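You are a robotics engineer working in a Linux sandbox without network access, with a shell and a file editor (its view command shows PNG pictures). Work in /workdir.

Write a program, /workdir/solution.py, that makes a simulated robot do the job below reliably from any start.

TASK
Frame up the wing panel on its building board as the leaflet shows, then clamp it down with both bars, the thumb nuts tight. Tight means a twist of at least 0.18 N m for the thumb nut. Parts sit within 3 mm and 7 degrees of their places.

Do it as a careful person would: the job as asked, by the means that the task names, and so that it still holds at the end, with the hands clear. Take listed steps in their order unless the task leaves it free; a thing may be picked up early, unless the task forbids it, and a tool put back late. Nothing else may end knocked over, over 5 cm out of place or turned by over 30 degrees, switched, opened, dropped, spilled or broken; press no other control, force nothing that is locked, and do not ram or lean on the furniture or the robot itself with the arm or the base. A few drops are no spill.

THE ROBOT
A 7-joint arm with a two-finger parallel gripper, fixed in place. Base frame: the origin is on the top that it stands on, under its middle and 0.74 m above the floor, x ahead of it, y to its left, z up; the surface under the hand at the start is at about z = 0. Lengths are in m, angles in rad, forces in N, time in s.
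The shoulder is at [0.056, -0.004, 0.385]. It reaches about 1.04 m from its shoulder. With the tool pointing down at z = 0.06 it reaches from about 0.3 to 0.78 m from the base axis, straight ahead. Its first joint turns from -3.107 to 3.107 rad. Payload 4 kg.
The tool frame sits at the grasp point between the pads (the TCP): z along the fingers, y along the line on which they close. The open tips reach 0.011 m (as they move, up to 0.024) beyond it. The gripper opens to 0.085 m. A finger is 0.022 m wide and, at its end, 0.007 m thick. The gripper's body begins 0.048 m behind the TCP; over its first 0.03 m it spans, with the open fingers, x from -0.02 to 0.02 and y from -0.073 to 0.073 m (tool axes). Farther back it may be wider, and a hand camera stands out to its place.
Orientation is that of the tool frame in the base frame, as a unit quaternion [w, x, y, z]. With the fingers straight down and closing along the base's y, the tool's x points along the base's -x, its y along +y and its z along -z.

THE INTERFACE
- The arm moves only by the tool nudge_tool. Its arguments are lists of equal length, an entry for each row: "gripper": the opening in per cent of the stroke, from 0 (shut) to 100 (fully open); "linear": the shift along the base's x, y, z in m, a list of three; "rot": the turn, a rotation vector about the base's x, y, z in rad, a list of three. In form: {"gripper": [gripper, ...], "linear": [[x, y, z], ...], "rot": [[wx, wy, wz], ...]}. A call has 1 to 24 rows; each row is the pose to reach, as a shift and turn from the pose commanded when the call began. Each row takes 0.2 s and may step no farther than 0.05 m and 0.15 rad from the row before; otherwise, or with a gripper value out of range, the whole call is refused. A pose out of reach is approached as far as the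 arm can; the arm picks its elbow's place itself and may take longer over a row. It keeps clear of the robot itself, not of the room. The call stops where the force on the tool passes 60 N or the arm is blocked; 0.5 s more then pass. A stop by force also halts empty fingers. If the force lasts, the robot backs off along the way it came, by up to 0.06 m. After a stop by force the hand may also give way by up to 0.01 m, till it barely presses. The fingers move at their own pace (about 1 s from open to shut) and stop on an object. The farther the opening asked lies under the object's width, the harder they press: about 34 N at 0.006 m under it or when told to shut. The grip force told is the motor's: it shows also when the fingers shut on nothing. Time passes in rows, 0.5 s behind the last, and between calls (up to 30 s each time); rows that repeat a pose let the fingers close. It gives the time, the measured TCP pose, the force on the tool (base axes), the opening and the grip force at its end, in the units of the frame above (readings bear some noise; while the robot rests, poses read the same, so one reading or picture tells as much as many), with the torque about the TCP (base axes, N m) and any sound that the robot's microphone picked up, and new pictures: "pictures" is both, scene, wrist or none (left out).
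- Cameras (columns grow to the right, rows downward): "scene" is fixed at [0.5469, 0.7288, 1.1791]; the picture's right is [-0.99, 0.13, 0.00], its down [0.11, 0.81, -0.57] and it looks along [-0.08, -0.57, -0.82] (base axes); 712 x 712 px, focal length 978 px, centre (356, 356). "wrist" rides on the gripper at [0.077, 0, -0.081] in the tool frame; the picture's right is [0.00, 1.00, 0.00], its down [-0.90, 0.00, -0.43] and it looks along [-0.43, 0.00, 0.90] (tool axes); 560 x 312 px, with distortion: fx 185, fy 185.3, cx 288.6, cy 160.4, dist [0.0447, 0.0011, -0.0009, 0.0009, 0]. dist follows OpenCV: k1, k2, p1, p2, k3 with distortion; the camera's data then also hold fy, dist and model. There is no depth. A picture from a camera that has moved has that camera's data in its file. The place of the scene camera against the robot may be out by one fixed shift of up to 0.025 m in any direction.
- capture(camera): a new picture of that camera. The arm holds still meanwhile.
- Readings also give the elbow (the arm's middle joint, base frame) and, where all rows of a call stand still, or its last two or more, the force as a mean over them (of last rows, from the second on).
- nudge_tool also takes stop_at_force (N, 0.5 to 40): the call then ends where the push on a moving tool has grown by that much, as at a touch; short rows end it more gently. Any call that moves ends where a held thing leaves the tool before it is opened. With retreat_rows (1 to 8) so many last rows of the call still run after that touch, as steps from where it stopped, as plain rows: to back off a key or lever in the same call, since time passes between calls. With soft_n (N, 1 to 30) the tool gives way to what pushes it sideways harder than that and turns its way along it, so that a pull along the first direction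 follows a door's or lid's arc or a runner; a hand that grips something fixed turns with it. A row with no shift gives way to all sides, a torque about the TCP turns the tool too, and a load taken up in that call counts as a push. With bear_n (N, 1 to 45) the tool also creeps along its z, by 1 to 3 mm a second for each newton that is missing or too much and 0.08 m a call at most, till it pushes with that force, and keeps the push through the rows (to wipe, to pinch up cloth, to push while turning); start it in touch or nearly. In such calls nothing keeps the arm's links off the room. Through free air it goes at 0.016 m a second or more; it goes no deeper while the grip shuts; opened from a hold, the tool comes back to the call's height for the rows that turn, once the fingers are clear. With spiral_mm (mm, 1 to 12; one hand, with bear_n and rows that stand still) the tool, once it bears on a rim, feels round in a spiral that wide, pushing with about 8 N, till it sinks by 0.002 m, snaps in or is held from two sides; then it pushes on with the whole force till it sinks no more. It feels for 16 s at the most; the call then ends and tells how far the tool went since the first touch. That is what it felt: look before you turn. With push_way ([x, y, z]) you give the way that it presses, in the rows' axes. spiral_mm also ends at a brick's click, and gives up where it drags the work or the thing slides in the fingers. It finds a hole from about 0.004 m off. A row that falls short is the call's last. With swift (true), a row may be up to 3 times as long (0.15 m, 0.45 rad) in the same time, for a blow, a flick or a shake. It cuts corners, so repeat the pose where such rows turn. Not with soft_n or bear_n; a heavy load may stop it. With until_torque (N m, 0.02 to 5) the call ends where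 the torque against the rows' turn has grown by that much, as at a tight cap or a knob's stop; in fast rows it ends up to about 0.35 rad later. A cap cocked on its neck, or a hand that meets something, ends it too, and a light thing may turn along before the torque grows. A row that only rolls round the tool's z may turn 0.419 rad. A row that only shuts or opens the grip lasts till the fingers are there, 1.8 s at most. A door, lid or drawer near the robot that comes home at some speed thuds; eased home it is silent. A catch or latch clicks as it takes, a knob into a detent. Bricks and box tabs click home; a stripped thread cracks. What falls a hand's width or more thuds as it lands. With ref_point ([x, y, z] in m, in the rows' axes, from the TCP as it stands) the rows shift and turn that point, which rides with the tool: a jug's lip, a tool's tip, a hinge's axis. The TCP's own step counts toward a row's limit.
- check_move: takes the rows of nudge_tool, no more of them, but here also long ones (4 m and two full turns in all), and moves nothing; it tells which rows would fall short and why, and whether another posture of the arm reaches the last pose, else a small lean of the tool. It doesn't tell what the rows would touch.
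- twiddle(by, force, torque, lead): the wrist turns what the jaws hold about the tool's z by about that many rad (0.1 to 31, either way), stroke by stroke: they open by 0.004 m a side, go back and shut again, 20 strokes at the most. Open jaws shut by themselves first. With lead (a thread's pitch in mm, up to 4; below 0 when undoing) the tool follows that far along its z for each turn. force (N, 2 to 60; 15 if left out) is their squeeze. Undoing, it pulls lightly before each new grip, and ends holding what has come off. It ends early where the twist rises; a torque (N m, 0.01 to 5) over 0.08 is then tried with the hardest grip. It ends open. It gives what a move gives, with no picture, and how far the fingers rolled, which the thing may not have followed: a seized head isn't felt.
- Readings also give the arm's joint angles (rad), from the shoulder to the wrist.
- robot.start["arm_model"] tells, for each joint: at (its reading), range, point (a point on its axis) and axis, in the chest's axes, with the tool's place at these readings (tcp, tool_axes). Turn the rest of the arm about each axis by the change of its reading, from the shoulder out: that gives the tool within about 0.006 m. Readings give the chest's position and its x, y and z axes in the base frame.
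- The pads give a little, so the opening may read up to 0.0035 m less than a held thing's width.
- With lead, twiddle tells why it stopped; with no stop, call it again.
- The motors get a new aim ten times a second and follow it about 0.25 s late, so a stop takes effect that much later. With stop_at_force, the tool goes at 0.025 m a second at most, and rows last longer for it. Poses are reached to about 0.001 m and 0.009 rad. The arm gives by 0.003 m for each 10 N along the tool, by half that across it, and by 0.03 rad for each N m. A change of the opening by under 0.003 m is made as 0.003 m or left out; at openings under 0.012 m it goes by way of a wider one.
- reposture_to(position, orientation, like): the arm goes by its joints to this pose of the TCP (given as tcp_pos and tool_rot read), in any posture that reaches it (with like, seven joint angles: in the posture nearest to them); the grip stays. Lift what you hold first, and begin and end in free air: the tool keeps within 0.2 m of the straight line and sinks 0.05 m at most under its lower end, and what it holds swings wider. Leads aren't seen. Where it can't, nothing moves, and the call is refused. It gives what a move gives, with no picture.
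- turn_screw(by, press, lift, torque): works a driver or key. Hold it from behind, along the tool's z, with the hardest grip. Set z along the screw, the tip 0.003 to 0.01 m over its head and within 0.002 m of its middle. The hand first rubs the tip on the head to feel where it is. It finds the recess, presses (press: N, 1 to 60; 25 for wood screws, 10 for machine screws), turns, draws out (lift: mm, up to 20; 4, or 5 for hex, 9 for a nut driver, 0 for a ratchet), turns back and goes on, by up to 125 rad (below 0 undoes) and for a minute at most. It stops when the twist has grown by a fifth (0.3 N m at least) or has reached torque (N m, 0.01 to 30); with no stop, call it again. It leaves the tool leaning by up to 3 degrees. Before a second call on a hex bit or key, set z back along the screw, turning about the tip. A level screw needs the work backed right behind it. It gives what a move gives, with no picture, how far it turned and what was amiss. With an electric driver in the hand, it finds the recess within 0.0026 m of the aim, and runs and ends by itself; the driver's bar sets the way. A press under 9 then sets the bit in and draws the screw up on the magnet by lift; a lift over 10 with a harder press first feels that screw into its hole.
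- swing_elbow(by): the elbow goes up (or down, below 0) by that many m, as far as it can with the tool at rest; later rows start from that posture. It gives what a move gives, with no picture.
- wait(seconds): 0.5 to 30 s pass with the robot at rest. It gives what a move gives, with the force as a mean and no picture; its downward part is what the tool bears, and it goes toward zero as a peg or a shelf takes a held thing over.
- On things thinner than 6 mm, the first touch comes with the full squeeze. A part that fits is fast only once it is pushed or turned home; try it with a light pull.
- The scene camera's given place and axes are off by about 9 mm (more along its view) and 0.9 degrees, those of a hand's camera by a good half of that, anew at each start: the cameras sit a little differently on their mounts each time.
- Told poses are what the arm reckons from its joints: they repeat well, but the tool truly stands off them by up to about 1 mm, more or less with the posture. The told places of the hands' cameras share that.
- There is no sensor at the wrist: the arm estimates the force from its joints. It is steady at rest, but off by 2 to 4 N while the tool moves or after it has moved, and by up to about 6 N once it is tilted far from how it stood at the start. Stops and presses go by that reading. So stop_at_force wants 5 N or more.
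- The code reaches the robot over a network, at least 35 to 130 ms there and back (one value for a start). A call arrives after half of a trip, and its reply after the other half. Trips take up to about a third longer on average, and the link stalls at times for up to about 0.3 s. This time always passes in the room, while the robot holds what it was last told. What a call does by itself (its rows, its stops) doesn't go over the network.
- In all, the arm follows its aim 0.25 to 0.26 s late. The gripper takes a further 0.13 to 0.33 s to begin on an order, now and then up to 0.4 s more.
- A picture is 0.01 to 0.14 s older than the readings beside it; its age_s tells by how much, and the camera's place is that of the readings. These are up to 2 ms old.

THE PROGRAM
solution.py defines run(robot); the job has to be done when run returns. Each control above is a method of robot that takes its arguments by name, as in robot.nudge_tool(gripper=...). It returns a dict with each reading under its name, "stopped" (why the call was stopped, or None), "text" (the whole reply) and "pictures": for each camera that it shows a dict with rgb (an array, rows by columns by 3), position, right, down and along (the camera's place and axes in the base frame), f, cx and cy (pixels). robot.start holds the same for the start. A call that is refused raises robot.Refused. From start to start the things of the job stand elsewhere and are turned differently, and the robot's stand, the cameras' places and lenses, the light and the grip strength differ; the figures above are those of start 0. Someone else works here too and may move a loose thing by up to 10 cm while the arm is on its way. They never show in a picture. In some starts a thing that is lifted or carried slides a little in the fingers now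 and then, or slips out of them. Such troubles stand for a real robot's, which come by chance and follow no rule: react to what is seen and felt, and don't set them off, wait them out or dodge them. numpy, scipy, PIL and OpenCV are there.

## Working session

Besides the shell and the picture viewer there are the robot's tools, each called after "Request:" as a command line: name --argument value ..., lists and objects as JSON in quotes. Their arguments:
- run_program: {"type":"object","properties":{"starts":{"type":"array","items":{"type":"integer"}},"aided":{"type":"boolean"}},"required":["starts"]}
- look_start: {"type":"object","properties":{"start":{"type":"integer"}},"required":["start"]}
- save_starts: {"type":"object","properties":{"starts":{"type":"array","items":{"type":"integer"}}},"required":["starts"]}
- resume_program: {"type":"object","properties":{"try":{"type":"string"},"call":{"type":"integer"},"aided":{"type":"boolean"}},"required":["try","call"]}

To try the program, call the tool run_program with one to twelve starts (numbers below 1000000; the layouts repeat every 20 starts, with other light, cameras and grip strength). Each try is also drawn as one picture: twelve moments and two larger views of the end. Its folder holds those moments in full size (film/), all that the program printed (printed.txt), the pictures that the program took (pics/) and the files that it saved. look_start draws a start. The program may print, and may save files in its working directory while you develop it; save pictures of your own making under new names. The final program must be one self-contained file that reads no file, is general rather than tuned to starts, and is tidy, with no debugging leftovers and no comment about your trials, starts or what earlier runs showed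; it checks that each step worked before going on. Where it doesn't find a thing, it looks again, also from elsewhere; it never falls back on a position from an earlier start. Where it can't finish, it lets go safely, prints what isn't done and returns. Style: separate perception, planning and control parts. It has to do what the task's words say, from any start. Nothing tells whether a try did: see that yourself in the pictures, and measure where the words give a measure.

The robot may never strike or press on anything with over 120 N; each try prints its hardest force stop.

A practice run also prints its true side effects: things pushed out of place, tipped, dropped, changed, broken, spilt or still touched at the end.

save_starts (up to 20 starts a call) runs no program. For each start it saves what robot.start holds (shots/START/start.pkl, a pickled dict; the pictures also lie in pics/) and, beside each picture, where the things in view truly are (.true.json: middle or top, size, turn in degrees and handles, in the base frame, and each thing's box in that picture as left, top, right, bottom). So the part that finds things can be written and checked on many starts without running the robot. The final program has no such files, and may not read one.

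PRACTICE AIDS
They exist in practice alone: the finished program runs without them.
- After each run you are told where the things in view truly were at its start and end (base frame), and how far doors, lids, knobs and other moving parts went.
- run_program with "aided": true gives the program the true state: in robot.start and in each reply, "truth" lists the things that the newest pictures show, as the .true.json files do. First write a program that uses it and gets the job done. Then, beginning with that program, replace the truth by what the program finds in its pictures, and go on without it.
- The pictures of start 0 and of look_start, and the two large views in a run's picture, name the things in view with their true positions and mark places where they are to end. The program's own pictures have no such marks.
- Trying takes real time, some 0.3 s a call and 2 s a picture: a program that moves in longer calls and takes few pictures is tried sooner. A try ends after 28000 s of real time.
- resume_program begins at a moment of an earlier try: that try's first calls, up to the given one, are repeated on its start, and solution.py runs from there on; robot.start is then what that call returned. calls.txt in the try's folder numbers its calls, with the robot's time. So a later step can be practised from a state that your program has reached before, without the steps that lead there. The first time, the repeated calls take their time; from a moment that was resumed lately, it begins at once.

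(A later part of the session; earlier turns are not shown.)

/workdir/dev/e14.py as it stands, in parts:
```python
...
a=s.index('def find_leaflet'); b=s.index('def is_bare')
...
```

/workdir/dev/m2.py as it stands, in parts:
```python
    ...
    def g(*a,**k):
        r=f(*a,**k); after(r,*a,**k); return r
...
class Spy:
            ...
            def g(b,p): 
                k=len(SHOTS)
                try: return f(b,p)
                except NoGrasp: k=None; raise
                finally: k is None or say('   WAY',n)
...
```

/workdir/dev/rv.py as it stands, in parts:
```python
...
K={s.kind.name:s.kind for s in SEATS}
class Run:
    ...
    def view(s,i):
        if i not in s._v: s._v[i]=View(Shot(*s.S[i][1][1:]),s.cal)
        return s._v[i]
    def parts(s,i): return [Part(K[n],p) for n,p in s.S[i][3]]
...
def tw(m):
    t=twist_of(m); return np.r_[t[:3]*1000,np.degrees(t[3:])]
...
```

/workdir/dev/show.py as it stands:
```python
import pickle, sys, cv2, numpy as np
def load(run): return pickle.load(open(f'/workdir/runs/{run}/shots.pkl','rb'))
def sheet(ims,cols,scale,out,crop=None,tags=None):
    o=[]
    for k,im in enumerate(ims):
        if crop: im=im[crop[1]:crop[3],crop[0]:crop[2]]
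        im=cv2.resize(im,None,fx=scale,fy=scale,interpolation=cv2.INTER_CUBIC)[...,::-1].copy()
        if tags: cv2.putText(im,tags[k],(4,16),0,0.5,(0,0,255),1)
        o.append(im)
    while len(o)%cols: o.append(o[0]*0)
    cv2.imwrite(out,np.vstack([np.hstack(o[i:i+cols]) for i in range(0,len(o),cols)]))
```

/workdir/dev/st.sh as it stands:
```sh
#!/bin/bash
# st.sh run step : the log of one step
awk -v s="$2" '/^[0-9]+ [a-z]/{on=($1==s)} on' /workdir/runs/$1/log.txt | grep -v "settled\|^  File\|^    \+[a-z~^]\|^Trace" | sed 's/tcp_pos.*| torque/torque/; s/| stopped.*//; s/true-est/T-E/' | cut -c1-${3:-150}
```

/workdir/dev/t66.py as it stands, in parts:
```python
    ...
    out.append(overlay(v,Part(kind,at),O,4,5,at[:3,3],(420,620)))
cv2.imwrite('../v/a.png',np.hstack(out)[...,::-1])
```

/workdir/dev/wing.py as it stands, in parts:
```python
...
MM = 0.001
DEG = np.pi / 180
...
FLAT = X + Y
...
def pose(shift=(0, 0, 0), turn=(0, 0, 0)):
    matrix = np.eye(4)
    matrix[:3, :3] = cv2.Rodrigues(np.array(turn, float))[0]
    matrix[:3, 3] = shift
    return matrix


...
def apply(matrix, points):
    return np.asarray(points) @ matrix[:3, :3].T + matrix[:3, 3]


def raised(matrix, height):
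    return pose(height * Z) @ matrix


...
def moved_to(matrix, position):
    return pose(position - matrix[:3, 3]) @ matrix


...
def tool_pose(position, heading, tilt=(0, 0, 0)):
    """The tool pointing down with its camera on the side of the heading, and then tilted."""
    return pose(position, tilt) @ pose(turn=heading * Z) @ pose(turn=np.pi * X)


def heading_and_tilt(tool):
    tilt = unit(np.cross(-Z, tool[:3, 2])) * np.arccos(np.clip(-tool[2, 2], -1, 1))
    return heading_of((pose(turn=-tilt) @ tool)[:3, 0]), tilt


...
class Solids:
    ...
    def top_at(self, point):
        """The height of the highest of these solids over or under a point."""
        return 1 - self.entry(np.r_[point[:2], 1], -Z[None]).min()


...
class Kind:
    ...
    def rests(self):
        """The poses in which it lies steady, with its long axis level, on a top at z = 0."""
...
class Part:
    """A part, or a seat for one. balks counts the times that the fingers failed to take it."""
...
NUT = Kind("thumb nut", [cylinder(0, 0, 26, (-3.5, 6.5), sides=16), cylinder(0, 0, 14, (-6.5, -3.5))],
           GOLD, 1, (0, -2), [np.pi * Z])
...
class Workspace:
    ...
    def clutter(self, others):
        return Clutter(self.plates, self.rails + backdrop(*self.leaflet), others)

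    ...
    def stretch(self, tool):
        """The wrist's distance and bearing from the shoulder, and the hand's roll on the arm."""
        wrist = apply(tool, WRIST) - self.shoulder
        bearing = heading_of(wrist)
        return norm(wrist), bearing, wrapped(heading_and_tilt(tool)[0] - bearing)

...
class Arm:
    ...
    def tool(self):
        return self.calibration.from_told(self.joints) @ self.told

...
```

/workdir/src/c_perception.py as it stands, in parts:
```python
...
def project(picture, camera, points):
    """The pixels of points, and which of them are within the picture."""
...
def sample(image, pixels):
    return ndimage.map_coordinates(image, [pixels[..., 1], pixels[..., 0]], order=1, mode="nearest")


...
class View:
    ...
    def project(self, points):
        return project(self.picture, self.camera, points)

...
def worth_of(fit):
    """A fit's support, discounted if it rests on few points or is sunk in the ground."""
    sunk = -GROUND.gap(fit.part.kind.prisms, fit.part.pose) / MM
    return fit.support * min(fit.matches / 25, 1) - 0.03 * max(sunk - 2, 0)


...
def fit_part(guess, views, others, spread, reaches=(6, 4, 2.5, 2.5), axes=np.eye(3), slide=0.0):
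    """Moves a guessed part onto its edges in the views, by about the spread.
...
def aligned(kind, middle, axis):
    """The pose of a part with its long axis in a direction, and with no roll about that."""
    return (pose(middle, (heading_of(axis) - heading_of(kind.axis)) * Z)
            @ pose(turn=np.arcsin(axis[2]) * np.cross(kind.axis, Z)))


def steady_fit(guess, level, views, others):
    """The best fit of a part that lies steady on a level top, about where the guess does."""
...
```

```bash
cd /workdir/dev; ./st.sh 032_start109 19 150 | head -30; ./st.sh 032_start109 19 150 | tail -22; echo; ./st.sh 032_start107 19 150 | grep -v "touch\|CLEAR"
```

```text
19 thumb nut call 540 t 957.5
   CLEARING [405.0 215.0] 4
   CLEARING [405.0 215.0] 4
   grasp [177.2 211.8 6.6] [0.4 0.6 -16.6 120.4 -2.2 -1.3 36.5 0.0]
   fit pick #147 0.92 35 [0.0 0.4 0.0 -0.0 0.0 -0.0] 
   touch [-0.1 0.0 -0.0] [0.4 -0.1 1.4]  call 544
   shut 26.0
   DROPPED the arm fell short of its aim call 551
   WAY tumble
   fit locate #150 0.95 103 [-173.6 -171.4 6.0 180.0 -3.1 -0.0] stance 2 
   misfit 376.3 x [-271.6 -256.4 -45.5 180.0 -3.1 -0.0] | seat 
   CLEARING [405.0 215.0] 4
   CLEARING [405.0 215.0] 4
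   grasp [-173.6 -171.4 6.0] [-0.5 -0.5 -17.1 133.0 -1.8 -1.7 36.5 0.0]
   fit pick #151 0.89 34 [0.1 0.1 0.0 -0.0 -0.0 -0.0] 
   touch [0.6 0.3 -0.5] [0.7 -1.4 0.2]  call 566
   shut 24.0
   DROPPED the arm fell short of its aim call 573
   WAY tumble
   fit locate #154 0.95 102 [-177.5 -173.5 6.1 -7.3 -179.9 0.0] stance 2 
   misfit 380.5 x [-275.5 -258.5 -45.4 -7.3 -179.9 0.0] | seat 
   CLEARING [405.0 215.0] 4
   CLEARING [405.0 215.0] 4
   grasp [-177.5 -173.5 6.1] [0.5 0.5 -17.0 130.3 -1.9 -1.6 36.5 0.0]
   fit pick #155 0.89 34 [-0.3 -0.3 0.0 0.0 0.0 0.0] 
   touch [0.6 0.3 -0.5] [1.8 -0.4 2.1]  call 588
   shut 26.0
   DROPPED the arm fell short of its aim call 595
   WAY tumble
   fit locate #158 0.31 42 [-184.3 -183.7 24.5 -116.3 24.0 117.1] stance 3 
   grasp [-175.0 -180.1 6.2] [-0.5 0.5 -16.9 -146.6 1.4 -2.1 36.5 0.0]
   fit pick #193 0.95 36 [-0.1 -0.2 0.0 -0.0 0.0 0.0] 
   touch [0.4 -0.7 -0.6] [0.6 -0.9 2.0]  call 734
   shut 25.6
   DROPPED the arm fell short of its aim call 741
   WAY tumble
   fit locate #196 0.00 0 [-189.7 -169.9 37.9 5.8 129.9 -3.1] stance 3 
   fit locate #202 0.83 63 [-135.3 -194.0 6.5 -0.0 0.0 -0.6] stance 0 
   SEARCH [-135.3 -194.0 6.5 -0.0 0.0 -0.6]
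   misfit 366.5 x [-233.3 -279.0 -45.0 -0.0 0.0 -0.6] | seat 
   grasp [-135.3 -194.0 6.5] [0.0 -0.0 21.7 179.4 -0.0 0.0 36.5 0.0]
   fit pick #203 0.89 34 [-0.0 0.5 -0.0 -0.0 -0.0 -0.0] 
   touch [-0.3 0.4 0.1] [0.3 -0.3 0.4]  call 769
   shut 26.0
   held #204 [-0.3 0.4 -0.0 0.0 0.0 -0.0] 
   touch [-0.1 0.8 0.5] [-0.3 -0.8 -0.2]  call 775
   ! twiddle None torque: [-0.02, -0.09, -0.01] | width: 0.038 | fingers rolled: 14.992 | strokes: 6
   ! twiddle None torque: [-0.04, 0.09, 0.06] | width: 0.0372 | fingers rolled: 14.992 | strokes: 6
   ! twiddle the twist at the wrist rose to the torque asked for torque: [0.19, 0.05, -0.06] | width: 0.0372 | fingers rolled: 8.517 | strokes: 5 
   ! twiddle the twist at the wrist rose to the torque asked for torque: [0.2, -0.07, 0.03] | width: 0.0384 | fingers rolled: 0.681 | strokes: 2 
   fit locate #207 1.00 42 [97.8 84.7 51.9 0.0 0.0 2.0] stance 0 
   misfit 0.5 x [-0.2 -0.3 0.4 0.0 0.0 2.0] | seat 

19 thumb nut call 670 t 1097.9
   grasp [419.8 256.8 6.6] [-0.0 0.0 21.7 60.2 -0.0 0.0 36.5 0.0]
   fit pick #187 0.00 0 [0.0 0.0 0.0 -0.0 0.0 0.0] 
   DROPPED the part is not where it was call 673
   fit locate #190 0.00 0 [419.8 256.8 12.8 69.5 -69.2 69.5] stance 1 
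   fit locate #196 0.95 72 [511.1 231.1 8.5 -0.0 0.0 42.9] stance 0 
   SEARCH [511.1 231.1 8.5 -0.0 0.0 42.9]
   misfit 440.2 x [413.1 146.1 -43.0 -0.0 0.0 42.9] | seat 
   grasp [511.1 231.1 8.5] [-0.0 -0.0 21.7 57.9 -0.0 -0.0 36.5 0.0]
   fit pick #197 0.42 16 [0.5 -0.4 -0.0 -0.0 -0.0 -0.0] 
   DROPPED the part is not where it was call 694
   fit locate #200 0.96 110 [511.0 230.7 7.0 -0.0 0.0 41.7] stance 0 
   fit locate #206 0.96 73 [510.7 231.5 9.6 22.4 9.8 45.9] stance 0 
   SEARCH [510.7 231.5 9.6 22.4 9.8 45.9]
   misfit 440.0 x [412.7 146.5 -41.9 22.4 9.8 45.9] | seat 
   grasp [510.7 231.5 9.6] [-0.0 0.0 21.7 31.6 16.3 17.4 32.5 24.0]
   fit pick #207 0.61 23 [1.4 -1.7 -0.1 -0.0 -0.0 -0.1] 
   DROPPED the fingers met something on the way call 720
   fit locate #210 0.94 107 [510.4 231.4 8.1 20.0 8.5 46.3] stance 0 
   misfit 439.8 x [412.4 146.4 -43.4 20.0 8.5 46.3] | seat 
   grasp [510.4 231.4 8.1] [-0.0 0.0 21.7 46.8 14.5 15.3 32.5 24.0]
   fit pick #211 0.63 24 [0.6 -0.1 -0.0 -0.0 0.0 0.0] 
   shut 15.2
   DROPPED the fingers did not shut on the part call 739
   fit locate #214 0.97 111 [515.2 230.1 9.3 20.3 9.1 44.9] stance 0 
   misfit 443.7 x [417.2 145.1 -42.2 20.3 9.1 44.9] | seat 
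   grasp [515.2 230.1 9.3] [-0.0 0.0 21.7 45.5 14.8 15.8 36.5 0.0]
   fit pick #215 0.71 27 [1.4 -0.7 -0.1 -0.0 0.0 0.1] 
   ! nudge_tool stopped in row 2: the held thing left the tool; the commanded pose is now the measured one 
   DROPPED the part slipped out of the fingers call 755
   shut 0.0
   fit locate #218 0.94 107 [499.9 241.9 9.1 8.2 25.1 50.5] stance 0 
   fit locate #224 0.83 63 [500.4 241.6 6.7 -0.0 0.0 -45.4] stance 0 
   SEARCH [500.4 241.6 6.7 -0.0 0.0 -45.4]
   misfit 434.2 x [402.4 156.6 -44.8 -0.0 0.0 -45.4] | seat 
   grasp [500.4 241.6 6.7] [0.0 -0.0 21.7 59.6 -0.0 0.0 36.5 0.0]
   fit pick #225 0.34 13 [0.4 -0.2 0.0 -0.0 -0.0 0.0] 
   DROPPED the part is not where it was call 778
   fit locate #228 0.88 100 [500.2 241.5 6.6 -0.0 0.0 -47.3] stance 0 
   misfit 433.9 x [402.2 156.5 -44.9 -0.0 0.0 -47.3] | seat 
   grasp [500.2 241.5 6.6] [0.0 -0.0 21.7 57.7 -0.0 0.0 36.5 24.0]
   fit pick #229 0.42 16 [0.7 -0.1 0.0 0.0 -0.0 -0.0] 
   DROPPED the part is not where it was call 787
   fit locate #232 0.85 97 [500.3 241.6 6.9 -0.0 0.0 -47.3] stance 0 
   misfit 434.0 x [402.3 156.6 -44.6 -0.0 0.0 -47.3] | seat 
   grasp [500.3 241.6 6.9] [0.0 -0.0 21.7 57.7 -0.0 0.0 36.5 24.0]
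   fit pick #233 0.42 16 [0.4 0.1 -0.0 0.0 -0.0 0.0] 
   DROPPED the part is not where it was call 796
   fit locate #236 0.89 101 [500.4 241.5 6.7 -0.0 -0.0 -48.9] stance 0 
   fit locate #242 0.79 60 [500.7 241.6 8.1 21.3 -8.6 -48.0] stance 0 
   SEARCH [500.7 241.6 8.1 21.3 -8.6 -48.0]
   misfit 434.2 x [402.7 156.6 -43.4 21.3 -8.6 -48.0] | seat 
   grasp [500.7 241.6 8.1] [0.0 -0.0 21.7 56.4 15.4 -16.1 36.5 0.0]
   fit pick #243 1.00 38 [0.0 0.2 -0.1 0.0 0.0 -0.1] 
   shut 24.3
   held #244 [0.0 0.0 0.0 0.0 0.0 0.0] 
   ! twiddle None torque: [0.06, 0.01, -0.12] | width: 0.0371 | fingers rolled: 14.992 | strokes: 6
   ! twiddle None torque: [0.03, 0.12, -0.14] | width: 0.0371 | fingers rolled: 14.992 | strokes: 6
   ! twiddle the twist at the wrist rose to the torque asked for torque: [-0.07, 0.1, -0.03] | width: 0.0371 | fingers rolled: 8.273 | strokes: 6 
   ! twiddle the twist at the wrist rose to the torque asked for torque: [0.1, 0.27, 0.11] | width: 0.0392 | fingers rolled: 0.384 | strokes: 2 
   fit locate #247 0.86 44 [97.8 84.7 51.6 0.0 0.0 1.2] stance 0 
   misfit 0.4 x [-0.2 -0.3 0.1 0.0 0.0 1.2] | seat 
```

```bash
cd /workdir/dev; cat > t75.py <<'E'
from rv import *
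import sys
out=[]
for spec in sys.argv[1:]:
    n,i,x,y,z=spec.split(':'); R=Run(n.replace('_','_start')); v=R.view(int(i)); c=v.project(np.array([x,y,z],float)*MM)[0]
    im=cv2.copyMakeBorder(v.picture['rgb'],100,100,100,100,0); c=(c+100).astype(int)
    im=cv2.resize(im[c[1]-40:c[1]+40,c[0]-40:c[0]+40],None,fx=4,fy=4,interpolation=cv2.INTER_CUBIC); cv2.putText(im,n+':'+i,(2,12),0,0.45,(255,0,0)); out.append(im)
while len(out)%5: out.append(out[0]*0)
cv2.imwrite('../v/a.png',np.vstack([np.hstack(out[k:k+5]) for k in range(0,len(out),5)])[...,::-1])
E
python t75.py 032_107:{196,197,206,207,211}:511:231:7 032_107:{224,225,242,243}:500:241:7 032_107:244:98:85:96 032_104:{145,146,147,151}:299:197:10 032_104:152:90:85:96 032_104:{160,161}:50:125:5 032_104:{173,174,182}:71:116:6
```

```text
(no output)
```

View /workdir/v/a.png

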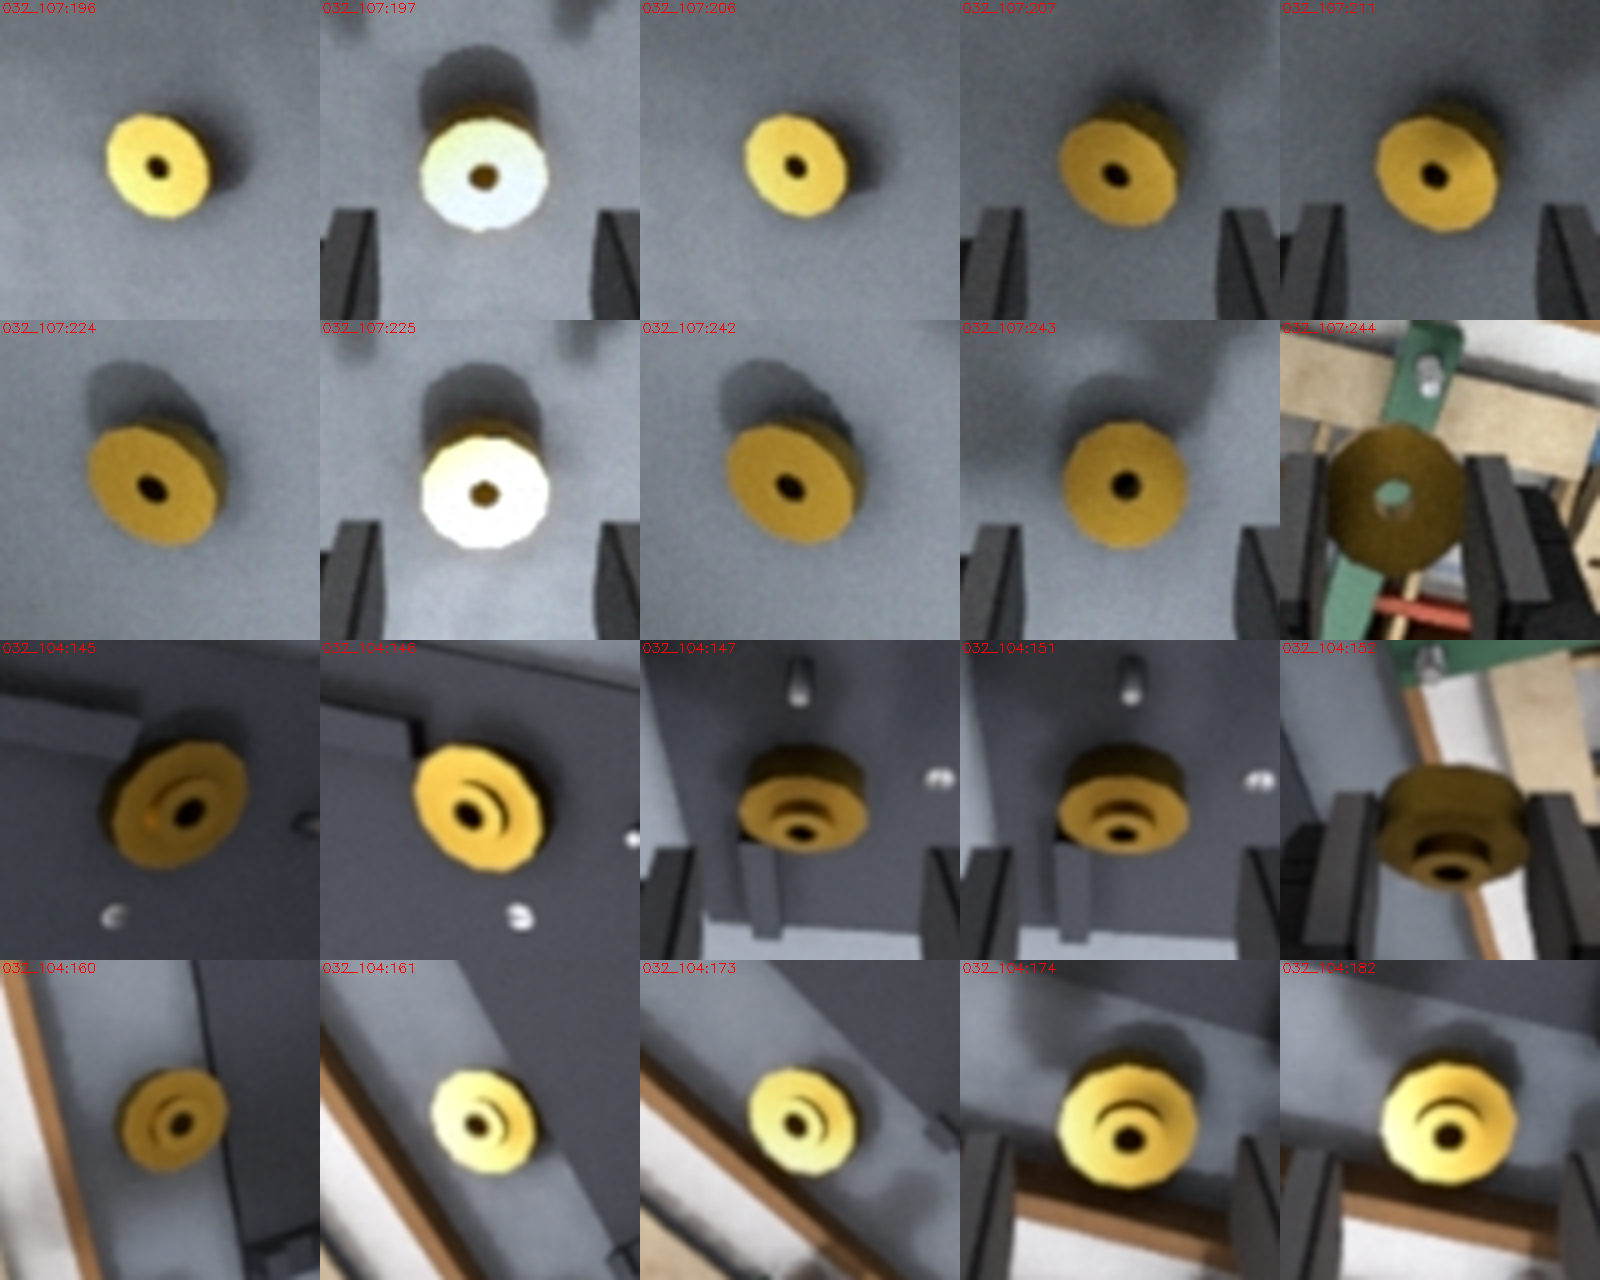

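```bash
cd /workdir/dev; grep -n "" ../runs/032_start109/calls.txt | sed -n 548,553p | cut -c1-400; grep -n "" ../runs/032_start104/calls.txt | sed -n 667,671p | cut -c1-300; cat > t76.py <<'E'
from rv import *
for name,ids in (('032_start109',(148,152,156,194)),('032_start104',(183,187,191,195))):
    R=Run(name); print(np.degrees(R.chain.limits).T, R.space.shoulder)
    for i in ids:
        s=R.S[i][1]; v=R.view(i); print(name,i,np.degrees(s[3]),v.tool[:3,3]*1000,np.degrees(heading_and_tilt(v.tool)[0]),np.degrees(heading_and_tilt(v.tool)[1]),R.space.stretch(v.tool))
E
python t76.py
```

```text
548:548 976.5 s nudge_tool
549:549 977.8 s nudge_tool
550:550 979.1 s nudge_tool
551:551 980.8 s nudge_tool
552:552 981.8 s nudge_tool
553:553 982.9 s nudge_tool
667:667 1148.6 s nudge_tool
668:668 1150.1 s nudge_tool
669:669 1151.6 s nudge_tool
670:670 1152.6 s nudge_tool
671:671 1153.7 s nudge_tool
[[-175. -126. -175.    2. -175. -117. -175.]
 [ 175.  126.  175.  145.  175.  117.  175.]] [ 0.26 -0.21  0.38]
032_start109 148 [ -4.13  85.6    1.49  25.32   0.4  117.69 120.72] [-219.54 -168.51   99.57] -64.30093272336364 [ -2.07 -48.52   0.  ] (np.float64(0.7175047465051957), np.float64(3.066961624662261), np.float64(2.0939606943912654))
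032_start109 152 [ -4.53  85.49   1.32  24.92   0.   117.51 135.39] [-222.64 -168.01  100.58] -49.77825770383947 [ -2.85 -47.82   0.  ] (np.float64(0.7179717549279581), np.float64(3.0610319496666882), np.float64(2.353358864674667))
032_start109 156 [ -2.81  85.89  11.52  23.09  -8.71 118.09 138.03] [-229.75 -167.52   99.57] -49.84618410517965 [ -2.8  -46.76   0.  ] (np.float64(0.7208628029741301), np.float64(3.060943224720967), np.float64(2.3522620502679707))
032_start109 194 [  -5.5    85.71    5.9    23.49   -6.3   117.91 -133.61] [-227.95 -164.11  100.09] 38.49469259212454 [ -6.64 -46.47   0.  ] (np.float64(0.7196828641605789), np.float64(3.0301022899613175), np.float64(-2.358243159685674))
[[-175. -126. -175.    2. -175. -117. -175.]
 [ 175.  126.  175.  145.  175.  117.  175.]] [ 0.23 -0.22  0.38]
032_start104 183 [-79.41  85.2   -0.52  26.87   0.52 117.51  59.87] [494.37 173.08 100.21] 115.64196048339448 [-40.95  27.99   0.  ] (np.float64(0.7150726830046182), np.float64(0.9727066157135488), np.float64(1.045626348182859))
032_start104 187 [ -79.01   85.2     0.4    26.87    0.11  117.69 -134.59] [493.73 173.01 100.5 ] -78.7934458904748 [-41.53  27.62   0.  ] (np.float64(0.7156947613195354), np.float64(0.9776318792892871), np.float64(-2.352836939070068))
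032_start104 191 [-79.53  85.43  -1.38  26.53   1.32 117.69 134.47] [494.86 173.72 100.01] -169.5222582691626 [-41.05  27.8    0.  ] (np.float64(0.7157766186742888), np.float64(0.9740597886119968), np.float64(2.3504039563545183))
032_start104 195 [ -79.13   85.2     0.4    26.87   -0.17  117.51 -134.47] [494.3  173.15 100.21] -78.91459123130161 [-41.2   27.83   0.  ] (np.float64(0.7155320043713449), np.float64(0.9746389614476104), np.float64(-2.3519584062992696))
```

```bash
cd /workdir/dev; cat > t77.py <<'E'
from rv import *
import glob,re
H=[];LOC=[]
for f in sorted(glob.glob('../runs/0[23]*/log.txt')):
    name=f.split('/')[2]
    if int(name[:3])<22: continue
    L=open(f).read().split('\n'); R=None; kind=None
    for j,l in enumerate(L):
        m=re.match(r'(\d+) ([a-z ]+?) +call',l)
        if m: kind=K.get(m[2])
        if kind is not NUT: continue
        m=re.match(r'   grasp \[(.*?)\] \[(.*?)\]',l)
        if m: g=np.array(m[2].split(),float)
        m=re.match(r'\s+held #(\d+) \[(.*?)\]',l); m2=re.match(r'   fit locate #(\d+) ([\d.]+) (\d+) \[([^\]]*)\]',l)
        if not(m or m2): continue
        R=R or Run(name); i=int((m or m2)[1])
        if i>=len(R.S): continue
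        O=[p for p in R.parts(i) if p.kind is not NUT]
        if m:
            v=R.view(i); h,t=heading_and_tilt(v.tool); at=v.tool@inv(tool_pose(v.tool[:3,:3]@[0,0,0]+np.r_[0,0,0],h,t)); at=moved_to(pose(),v.tool[:3,3]-[0,0,g[2]/1000])
            if norm(g[:2])>1.5: continue
            spread=np.r_[3*MM,3*MM,0.1*MM,[0.02*DEG]*3]
            fs=[fit_part(Part(NUT,at),[v],O,spread,(9,5,2.5),slide=s*MM) for s in (0,-5,5)]; f_=max(fs,key=worth_of)
            H.append((name,i,f_.support,f_.matches,tw(inv(at)@f_.part.pose)[:2]))
        elif float(m2[2])>0.6:
            t=np.array(m2[4].split(),float); p=Part(NUT,pose(t[:3]/1000,t[3:]*DEG))
            if t[2]>40: continue
            two=j+1<len(L) and 'SEARCH' in L[j+1]
            V=[R.view(k) for k in range(i-(1 if two else 2),i+1)]; G=R.space.clutter(O).ground
            s=steady_fit(p,G.top_at(p.middle),V,O)
            alls=[]
            for rest in NUT.rests():
                if abs(rest[2,2])>0.9:
                    at=raised(aligned(NUT,p.middle*FLAT,p.axis*FLAT)@rest,G.top_at(p.middle)); alls.append(fit_part(Part(NUT,at),V,O,[3*MM,3*MM,0.3*MM,0.01*DEG,0.01*DEG,2*DEG],axes=rest[:3,:3].T).support)
            print(name[:3],name[9:],i,len(V),'free',m2[2],np.round(t[:3]),'tilt %.0f'%np.degrees(np.arccos(p.pose[2,2])),'| steady %.2f'%worth_of(s),np.round(s.part.middle*1000-t[:3],1),'tilt %.0f'%np.degrees(np.arccos(np.clip(s.part.pose[2,2],-1,1))),np.round(alls,2),flush=True)
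        R._v={}
s=np.array([h[2] for h in H]); print(len(s),np.percentile(s,[0,2,5,10,25,50]))
for h in H:
    if h[2]<0.8 or norm(h[4])>2: print(h)
print([np.round(r[2],2) for r in NUT.rests()])
E
time python t77.py | cut -c1-170
```

```text
022 11 800 3 free 0.80 [-168.   28.   14.] tilt 118 | steady 0.07 [-3.4  0.4 10.9] tilt 90 [0.1 0.1]
022 11 802 3 free 0.65 [-58.  43.  14.] tilt 65 | steady 0.00 [ 0.  -0.  11.1] tilt 90 [0. 0.]
022 11 806 2 free 0.68 [70. 44. 30.] tilt 36 | steady 0.68 [ 4.5 -1.3 -4.6] tilt 90 [0.29 0.19]
022 11 816 2 free 0.73 [-165.   36.   29.] tilt 120 | steady 0.12 [ 2.4 -3.  -3.9] tilt 90 [0.08 0.  ]
022 11 825 3 free 0.74 [-64.  58.  27.] tilt 149 | steady 0.19 [ 1.   1.3 -8.6] tilt 180 [0.28 0.42]
022 11 827 3 free 0.75 [-93.  46.  34.] tilt 112 | steady 0.40 [ 0.4  4.4 -8.5] tilt 90 [0.09 0.12]
022 11 829 2 free 0.91 [-128.   45.   30.] tilt 113 | steady 0.01 [-1.9  2.6 -5.6] tilt 90 [0.  0.1]
022 11 832 3 free 0.71 [-123.   45.   38.] tilt 81 | steady 0.06 [  2.7   2.7 -13.1] tilt 90 [0. 0.]
022 11 842 3 free 0.81 [-127.   47.   32.] tilt 112 | steady 0.06 [-0.6  1.  -7.6] tilt 90 [0.08 0.11]
022 11 870 2 free 0.78 [-110.   50.   40.] tilt 144 | steady 0.19 [  4.2   1.1 -15.1] tilt 90 [0.27 0.14]
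022 11 942 3 free 0.65 [74. 42. 25.] tilt 21 | steady 0.22 [0.8 0.6 0.3] tilt 90 [0.36 0.26]
022 11 944 2 free 0.78 [144.  72.  23.] tilt 119 | steady 0.39 [-0.4 -0.6  1.7] tilt 90 [0.38 0.34]
022 16 351 2 free 0.86 [326. 164.  13.] tilt 0 | steady 0.80 [-0.1  0.3 -1.2] tilt 0 [0.8  0.47]
022 16 366 2 free 0.90 [175.  46.  15.] tilt 40 | steady 0.53 [2.4 4.  9.4] tilt 90 [0.55 0.6 ]
022 16 375 2 free 0.84 [278. 145.  14.] tilt 24 | steady 0.64 [-1.4 -0.9 -3.3] tilt 0 [0.64 0.36]
022 16 379 3 free 0.75 [-260.  -66.    7.] tilt 0 | steady 0.75 [ 0.1  0.  -0.1] tilt 0 [0.75 0.7 ]
022 16 389 2 free 0.93 [-332.  -90.    7.] tilt 5 | steady 0.84 [-0.   0.3 -0.4] tilt 0 [0.84 0.57]
022 16 393 3 free 0.78 [-261.  -65.    6.] tilt 0 | steady 0.78 [ 0.  -0.   0.1] tilt 0 [0.78 0.73]
022 16 397 3 free 0.71 [-261.  -66.    7.] tilt 0 | steady 0.71 [ 0.1  0.  -0.1] tilt 0 [0.71 0.65]
022 16 401 3 free 0.69 [-260.  -65.    6.] tilt 0 | steady 0.69 [-0.  0. -0.] tilt 0 [0.69 0.64]
022 16 405 3 free 0.72 [-261.  -65.    7.] tilt 0 | steady 0.71 [ 0.1  0.  -0.2] tilt 0 [0.71 0.66]
022 16 409 3 free 0.68 [-260.  -66.    7.] tilt 0 | steady 0.68 [-0.   0.1 -0.1] tilt 0 [0.68 0.58]
022 16 413 3 free 0.70 [-260.  -66.    7.] tilt 0 | steady 0.70 [-0.   0.1 -0.1] tilt 0 [0.7  0.66]
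022 16 417 3 free 0.68 [-260.  -66.    7.] tilt 0 | steady 0.68 [-0.   0.  -0.1] tilt 0 [0.68 0.65]
022 16 421 3 free 0.68 [-260.  -65.    7.] tilt 0 | steady 0.68 [ 0.1  0.1 -0.3] tilt 0 [0.68 0.54]
022 16 425 3 free 0.71 [-260.  -65.    6.] tilt 0 | steady 0.73 [0.  0.  0.1] tilt 0 [0.73 0.68]
022 16 429 3 free 0.70 [-261.  -65.    7.] tilt 0 | steady 0.69 [ 0.1  0.1 -0.4] tilt 0 [0.69 0.58]
022 4 700 2 free 0.91 [270. 260.   3.] tilt 0 | steady 0.87 [-0.2  0.   3.5] tilt 180 [0.76 0.87]
022 4 731 3 free 0.91 [98. 85. 40.] tilt 0 | steady 0.11 [ -1.6  -0.7 -15. ] tilt 90 [0.22 0.22]
022 4 740 3 free 0.92 [97. 85. 40.] tilt 0 | steady 0.10 [ -1.6  -0.5 -21.5] tilt 180 [0.22 0.23]
022 4 743 3 free 0.95 [98. 85. 40.] tilt 0 | steady 0.27 [ -1.8   3.4 -15.2] tilt 90 [0.23 0.22]
022 4 746 3 free 0.92 [98. 85. 40.] tilt 0 | steady 0.14 [  0.5  -1.7 -15.1] tilt 90 [0.22 0.24]
022 4 758 3 free 0.93 [98. 85. 40.] tilt 0 | steady 0.15 [ -2.1  -0.7 -15.2] tilt 90 [0.21 0.2 ]
022 7 229 2 free 0.96 [446. -20.   8.] tilt 0 | steady 0.88 [ 0.1  0.2 -0.8] tilt 0 [0.88 0.62]
022 7 244 3 free 0.64 [447. -20.   6.] tilt 6 | steady 0.71 [ 0.4 -0.   0.4] tilt 0 [0.71 0.66]
022 7 250 2 free 0.66 [447. -20.   7.] tilt 0 | steady 0.66 [-0.   0.  -0.3] tilt 0 [0.66 0.58]
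028 4 32 3 free 0.86 [437. 187.   7.] tilt 0 | steady 0.85 [-0.  -0.  -0.1] tilt 0 [0.85 0.69]
028 4 36 3 free 0.89 [-224. -180.    7.] tilt 0 | steady 0.89 [ 0. -0.  0.] tilt 0 [0.89 0.62]
028 4 40 3 free 0.88 [440. 185.   7.] tilt 0 | steady 0.88 [-0. -0. -0.] tilt 0 [0.88 0.7 ]
028 4 44 3 free 0.91 [-227. -181.    7.] tilt 0 | steady 0.90 [0. 0. 0.] tilt 0 [0.9 0.6]
028 4 48 3 free 0.88 [439. 185.   7.] tilt 0 | steady 0.88 [-0. -0.  0.] tilt 0 [0.88 0.72]
028 4 52 3 free 0.86 [-226. -183.    7.] tilt 0 | steady 0.86 [-0. -0.  0.] tilt 0 [0.86 0.55]
028 4 62 2 free 1.00 [-280. -150.    9.] tilt 0 | steady 0.74 [-0.1 -0.1 -1.9] tilt 0 [0.74 0.55]
028 4 66 3 free 1.00 [443. 190.  10.] tilt 19 | steady 0.80 [ 0.1  0.6 -2.6] tilt 0 [0.8  0.65]
028 4 70 3 free 0.75 [-226. -162.    7.] tilt 0 | steady 0.75 [0. 0. 0.] tilt 0 [0.75 0.61]
028 4 74 3 free 0.79 [438. 186.   7.] tilt 0 | steady 0.78 [ 0.  0. -0.] tilt 0 [0.78 0.6 ]
028 4 78 3 free 0.82 [-223. -160.   10.] tilt 180 | steady 0.80 [ 0.1  0.2 -3.3] tilt 0 [0.8  0.61]
028 4 82 3 free 0.83 [440. 189.   7.] tilt 0 | steady 0.83 [ 0. -0. -0.] tilt 0 [0.83 0.63]
028 4 86 3 free 0.76 [-228. -162.    6.] tilt 0 | steady 0.76 [ 0. -0. -0.] tilt 0 [0.76 0.64]
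028 4 90 3 free 0.87 [439. 184.  13.] tilt 163 | steady 0.80 [ 0.4  0.1 -5.8] tilt 0 [0.8  0.61]
028 4 100 2 free 0.94 [434. 191.  12.] tilt 90 | steady 0.94 [-0. -0. -0.] tilt 90 [0.5  0.33]
028 4 104 3 free 0.87 [440. 175.   6.] tilt 180 | steady 0.87 [0. 0. 0.] tilt 180 [0.84 0.87]
029 44 228 2 free 0.84 [286. 278.   9.] tilt 24 | steady 0.80 [ 0.3  0.6 -2.3] tilt 0 [0.8  0.55]
029 45 187 2 free 0.98 [394. 211.  12.] tilt 90 | steady 0.97 [ 0.1 -3.1  0.6] tilt 90 [0.45 0.45]
029 45 202 2 free 0.91 [-129. -137.    6.] tilt 180 | steady 0.91 [-0. -0.  0.] tilt 180 [0.76 0.91]
029 45 212 2 free 0.93 [-137. -137.    6.] tilt 180 | steady 0.92 [-0.  0. -0.] tilt 180 [0.76 0.92]
029 45 222 2 free 0.92 [ -79. -114.   12.] tilt 90 | steady 0.92 [2.9 1.1 0.5] tilt 90 [0.57 0.33]
029 45 226 3 free 0.98 [-151. -131.   12.] tilt 90 | steady 0.98 [ 0. -0.  0.] tilt 90 [0.43 0.39]
029 45 230 3 free 0.96 [-150. -136.   12.] tilt 90 | steady 0.96 [-0. -0.  0.] tilt 90 [0.44 0.41]
029 45 234 3 free 0.97 [-144. -137.   12.] tilt 90 | steady 0.96 [-3.1  0.5 -0.1] tilt 90 [0.47 0.44]
029 45 238 3 free 0.94 [-146. -138.   12.] tilt 90 | steady 0.94 [-0.  0.  0.] tilt 90 [0.47 0.41]
029 45 248 2 free 0.99 [-129. -140.    9.] tilt 19 | steady 0.78 [-0.  -0.5 -2.5] tilt 0 [0.78 0.63]
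029 45 252 3 free 0.97 [-128. -124.    8.] tilt 28 | steady 0.89 [-0.2 -0.4 -1.9] tilt 0 [0.89 0.71]
029 45 263 2 free 0.73 [106. 116.   8.] tilt 22 | steady 0.76 [ 0.5  0.3 -1.2] tilt 0 [0.76 0.58]
029 45 266 3 free 0.86 [131. 126.   7.] tilt 11 | steady 0.90 [ 0.2 -0.3 -0.4] tilt 0 [0.9  0.67]
029 48 184 2 free 0.89 [300. 352.   9.] tilt 27 | steady 0.82 [-0.   0.6 -2.1] tilt 0 [0.82 0.55]
029 48 195 2 free 0.96 [64. 91. 15.] tilt 0 | steady 0.94 [ 0.  -0.1  3.3] tilt 180 [0.74 0.94]
029 48 198 3 free 0.91 [63. 98. 14.] tilt 0 | steady 0.94 [-0.1 -0.   3.5] tilt 180 [0.6  0.94]
029 49 165 2 free 0.95 [283. 334.   9.] tilt 30 | steady 0.83 [ 0.3  0.8 -2. ] tilt 0 [0.83 0.58]
029 49 180 2 free 0.83 [140. 184.   7.] tilt 0 | steady 0.83 [ 0. -0. -0.] tilt 0 [0.83 0.54]
029 52 178 2 free 0.86 [412. 107.   7.] tilt 12 | steady 0.91 [ 0.  -0.6 -0.4] tilt 0 [0.91 0.61]
030 57 239 2 free 0.94 [266. 302.   4.] tilt 18 | steady 0.93 [0.5 0.2 2.8] tilt 180 [0.74 0.93]
032 101 141 2 free 1.00 [315. 365.   9.] tilt 0 | steady 0.84 [-0.3  0.2 -1.8] tilt 0 [0.84 0.61]
032 104 146 2 free 0.72 [299. 197.  11.] tilt 26 | steady 0.72 [ 0.7 -0.1 -0.1] tilt 180 [0.71 0.72]
032 104 150 3 free 0.82 [299. 197.  10.] tilt 25 | steady 0.81 [ 0.1 -0.2  1. ] tilt 180 [0.73 0.81]
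032 104 161 2 free 0.91 [ 50. 126.   4.] tilt 17 | steady 0.91 [-0.4  0.3  2.5] tilt 180 [0.8  0.91]
032 104 164 3 free 0.89 [ 87. 111.   4.] tilt 16 | steady 0.92 [-0.4  0.4  2.6] tilt 180 [0.85 0.92]
032 104 167 3 free 0.85 [ 71. 117.   7.] tilt 180 | steady 0.86 [-0.  0. -0.] tilt 180 [0.77 0.86]
032 104 173 2 free 0.86 [ 71. 117.   7.] tilt 180 | steady 0.86 [-0. -0.  0.] tilt 180 [0.63 0.86]
032 104 177 3 free 0.93 [ 71. 116.   7.] tilt 180 | steady 0.93 [-0.  0. -0.] tilt 180 [0.77 0.93]
032 104 181 3 free 0.90 [ 71. 116.   7.] tilt 180 | steady 0.89 [ 0.  0. -0.] tilt 180 [0.8  0.89]
032 104 185 3 free 0.88 [468. 127.   6.] tilt 180 | steady 0.88 [-0. -0. -0.] tilt 180 [0.71 0.88]
032 104 189 3 free 0.90 [467. 130.   6.] tilt 180 | steady 0.90 [ 0. -0. -0.] tilt 180 [0.79 0.9 ]
032 104 193 3 free 0.88 [467. 130.   7.] tilt 180 | steady 0.88 [ 0. -0. -0.] tilt 180 [0.86 0.88]
032 104 197 3 free 0.91 [469. 134.   6.] tilt 180 | steady 0.91 [ 0. -0.  0.] tilt 180 [0.79 0.91]
032 104 201 3 free 0.90 [470. 134.   7.] tilt 180 | steady 0.90 [-0.  0. -0.] tilt 180 [0.87 0.9 ]
032 104 205 3 free 0.94 [467. 132.   6.] tilt 180 | steady 0.94 [ 0. -0. -0.] tilt 180 [0.8  0.94]
032 104 209 3 free 0.94 [466. 132.   6.] tilt 180 | steady 0.94 [-0. -0.  0.] tilt 180 [0.77 0.94]
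032 104 213 3 free 0.90 [468. 132.   7.] tilt 180 | steady 0.91 [-0.  -0.  -0.1] tilt 180 [0.83 0.91]
032 104 217 3 free 0.86 [475. 124.   6.] tilt 180 | steady 0.86 [ 0.  0. -0.] tilt 180 [0.79 0.86]
032 104 221 3 free 0.85 [456. 137.   6.] tilt 0 | steady 0.86 [0.3 0.2 0.7] tilt 180 [0.85 0.86]
032 105 170 2 free 0.88 [415. -52.   8.] tilt 13 | steady 0.78 [ 0.3 -0.4 -1.6] tilt 0 [0.78 0.58]
032 105 180 2 free 0.84 [396. -32.   7.] tilt 8 | steady 0.86 [-0.2 -0.3 -0.3] tilt 0 [0.86 0.54]
032 107 196 2 free 0.95 [511. 231.   8.] tilt 0 | steady 0.75 [ 0.2  0.2 -1.6] tilt 0 [0.75 0.5 ]
032 107 200 3 free 0.96 [511. 231.   7.] tilt 0 | steady 0.96 [ 0.  0. -0.] tilt 0 [0.96 0.71]
032 107 206 2 free 0.96 [511. 232.  10.] tilt 24 | steady 0.76 [ 0.4 -0.4 -2.7] tilt 0 [0.76 0.54]
032 107 210 3 free 0.94 [510. 231.   8.] tilt 21 | steady 0.90 [ 0.6 -0.3 -1.1] tilt 0 [0.9  0.63]
032 107 214 3 free 0.97 [515. 230.   9.] tilt 22 | steady 0.80 [ 0.3 -0.4 -2.3] tilt 0 [0.8  0.53]
032 107 218 3 free 0.94 [500. 242.   9.] tilt 26 | steady 0.83 [ 0.4 -0.2 -2.3] tilt 0 [0.83 0.56]
032 107 224 2 free 0.83 [500. 242.   7.] tilt 0 | steady 0.83 [ 0. -0. -0.] tilt 0 [0.83 0.59]
032 107 228 3 free 0.88 [500. 242.   7.] tilt 0 | steady 0.88 [ 0. -0.  0.] tilt 0 [0.88 0.67]
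032 107 232 3 free 0.85 [500. 242.   7.] tilt 0 | steady 0.85 [-0. -0.  0.] tilt 0 [0.85 0.63]
032 107 236 3 free 0.89 [500. 242.   7.] tilt 0 | steady 0.89 [-0. -0.  0.] tilt 0 [0.89 0.61]
032 107 242 2 free 0.79 [501. 242.   8.] tilt 22 | steady 0.83 [-0.4  0.3 -1.7] tilt 0 [0.83 0.63]
032 109 141 2 free 0.96 [177. 212.   7.] tilt 180 | steady 0.97 [0. 0. 0.] tilt 180 [0.82 0.97]
032 109 150 3 free 0.95 [-174. -171.    6.] tilt 180 | steady 0.94 [-0. -0. -0.] tilt 180 [0.65 0.94]
032 109 154 3 free 0.95 [-178. -174.    6.] tilt 180 | steady 0.96 [-0.  0. -0.] tilt 180 [0.7  0.96]
032 109 164 3 free 0.64 [-178. -182.    6.] tilt 180 | steady 0.77 [ 0.4 -0.2  0.2] tilt 180 [0.68 0.77]
032 109 170 2 free 0.92 [-177. -182.    6.] tilt 180 | steady 0.92 [ 0. -0.  0.] tilt 180 [0.71 0.92]
032 109 174 3 free 0.95 [-175. -174.    6.] tilt 180 | steady 0.95 [-0.  0.  0.] tilt 180 [0.75 0.95]
032 109 178 3 free 0.98 [-179. -172.    6.] tilt 180 | steady 0.98 [ 0. -0.  0.] tilt 180 [0.72 0.98]
032 109 182 3 free 0.97 [-176. -178.    6.] tilt 180 | steady 0.97 [-0. -0.  0.] tilt 180 [0.72 0.97]
032 109 192 2 free 0.93 [-175. -180.    6.] tilt 180 | steady 0.93 [-0. -0. -0.] tilt 180 [0.63 0.93]
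032 109 202 2 free 0.83 [-135. -194.    6.] tilt 0 | steady 0.83 [-0. -0.  0.] tilt 0 [0.83 0.71]
38 [0.37 0.39 0.48 0.65 0.88 1.  ]
('022_start15', 313, np.float64(1.0), np.int64(11), array([-2.02,  0.05]))
('022_start15', 318, np.float64(0.4), np.int64(6), array([-0.16, -1.67]))
('022_start4', 702, np.float64(0.6), np.int64(3), array([1.52, 8.93]))
('029_start20', 125, np.float64(0.6666666666666666), np.int64(2), array([0.32, 0.13]))
('029_start45', 254, np.float64(0.8333333333333334), np.int64(5), array([-2.02, -0.2 ]))
('029_start49', 167, np.float64(1.0), np.int64(6), array([1.25, 1.79]))
('030_start41', 216, np.float64(0.7777777777777778), np.int64(7), array([-1.27,  1.37]))
('032_start104', 152, np.float64(0.3684210526315789), np.int64(7), array([1.  , 0.47]))
('032_start104', 223, np.float64(0.9375), np.int64(15), array([-2.19, -0.29]))
('032_start106', 128, np.float64(0.5), np.int64(3), array([0.13, 1.64]))
('032_start107', 244, np.float64(0.8571428571428571), np.int64(6), array([-0.7 ,  3.04]))
[array([ 1.  ,  0.  , -0.  ,  0.01]), array([0.  , 0.  , 1.  , 0.01]), array([-1.  ,  0.  ,  0.  ,  0.01]), array([-0.  ,  0.  , -1.  ,  0.01])]
real	0m29.732s
user	0m25.377s
sys	0m2.709s
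```

```bash
cd /workdir/dev; cat > t78.py <<'E'
from rv import *
import glob,re
out=[]
def shade(part,v):
    up=np.sign(part.pose[2,2]); top=6.5 if up>0 else 3.5
    ang=np.arange(0,360,10)*DEG
    ring=np.array([[r*np.cos(a),r*np.sin(a),up*top] for r in (6.5,8) for a in ang])*MM
    px,w=v.project(apply(part.pose,ring))
    if not w.all() or v.hand_mask[px[:,1].astype(int),px[:,0].astype(int)].any(): return np.nan
    b=sample(v.rgb[...,0],px); return np.percentile(b,5)/np.median(b)
for f in sorted(glob.glob('../runs/0[23]*/log.txt')):
    name=f.split('/')[2]
    if int(name[:3])<22 or name=='022_start11': continue
    L=open(f).read().split('\n'); R=None; kind=None; last=None
    for j,l in enumerate(L):
        m=re.match(r'(\d+) ([a-z ]+?) +call',l)
        if m: kind=K.get(m[2])
        m2=re.match(r'   fit locate #(\d+) ([\d.]+) (\d+) \[([^\]]*)\]',l)
        if kind is not NUT or not m2 or float(m2[2])<=0.6: continue
        R=R or Run(name); i=int(m2[1])
        if i>=len(R.S): continue
        O=[p for p in R.parts(i) if p.kind is not NUT]
        t=np.array(m2[4].split(),float); p=Part(NUT,pose(t[:3]/1000,t[3:]*DEG))
        if t[2]>35 or last is not None and norm(last-t[:2])<1.5: continue
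        last=t[:2]
        two=j+1<len(L) and 'SEARCH' in L[j+1]
        V=[R.view(k) for k in range(i-(1 if two else 2),i+1)]; G=R.space.clutter(O).ground
        s=steady_fit(p,G.top_at(p.middle),V,O)
        if abs(s.part.pose[2,2])<0.5: continue
        sh=[shade(s.part,v) for v in V]
        v=V[-1]; c=v.project(s.part.middle)[0]; im=cv2.copyMakeBorder(v.picture['rgb'],100,100,100,100,0); c=(c+100).astype(int)
        im=cv2.resize(im[c[1]-22:c[1]+22,c[0]-22:c[0]+22],(160,160),interpolation=cv2.INTER_CUBIC)
        cv2.putText(im,'%s_%s:%d %s'%(name[1:3],name[9:],i,'UP' if s.part.pose[2,2]>0 else 'INV'),(2,12),0,0.42,(255,0,0)); cv2.putText(im,' '.join('%.2f'%x for x in sh),(2,154),0,0.5,(0,255,255)); out.append(im)
        R._v={}
while len(out)%10: out.append(out[0]*0)
cv2.imwrite('../v/a.png',np.vstack([np.hstack(out[k:k+10]) for k in range(0,len(out),10)])[...,::-1])
E
python t78.py
```

```text
(no output)
```

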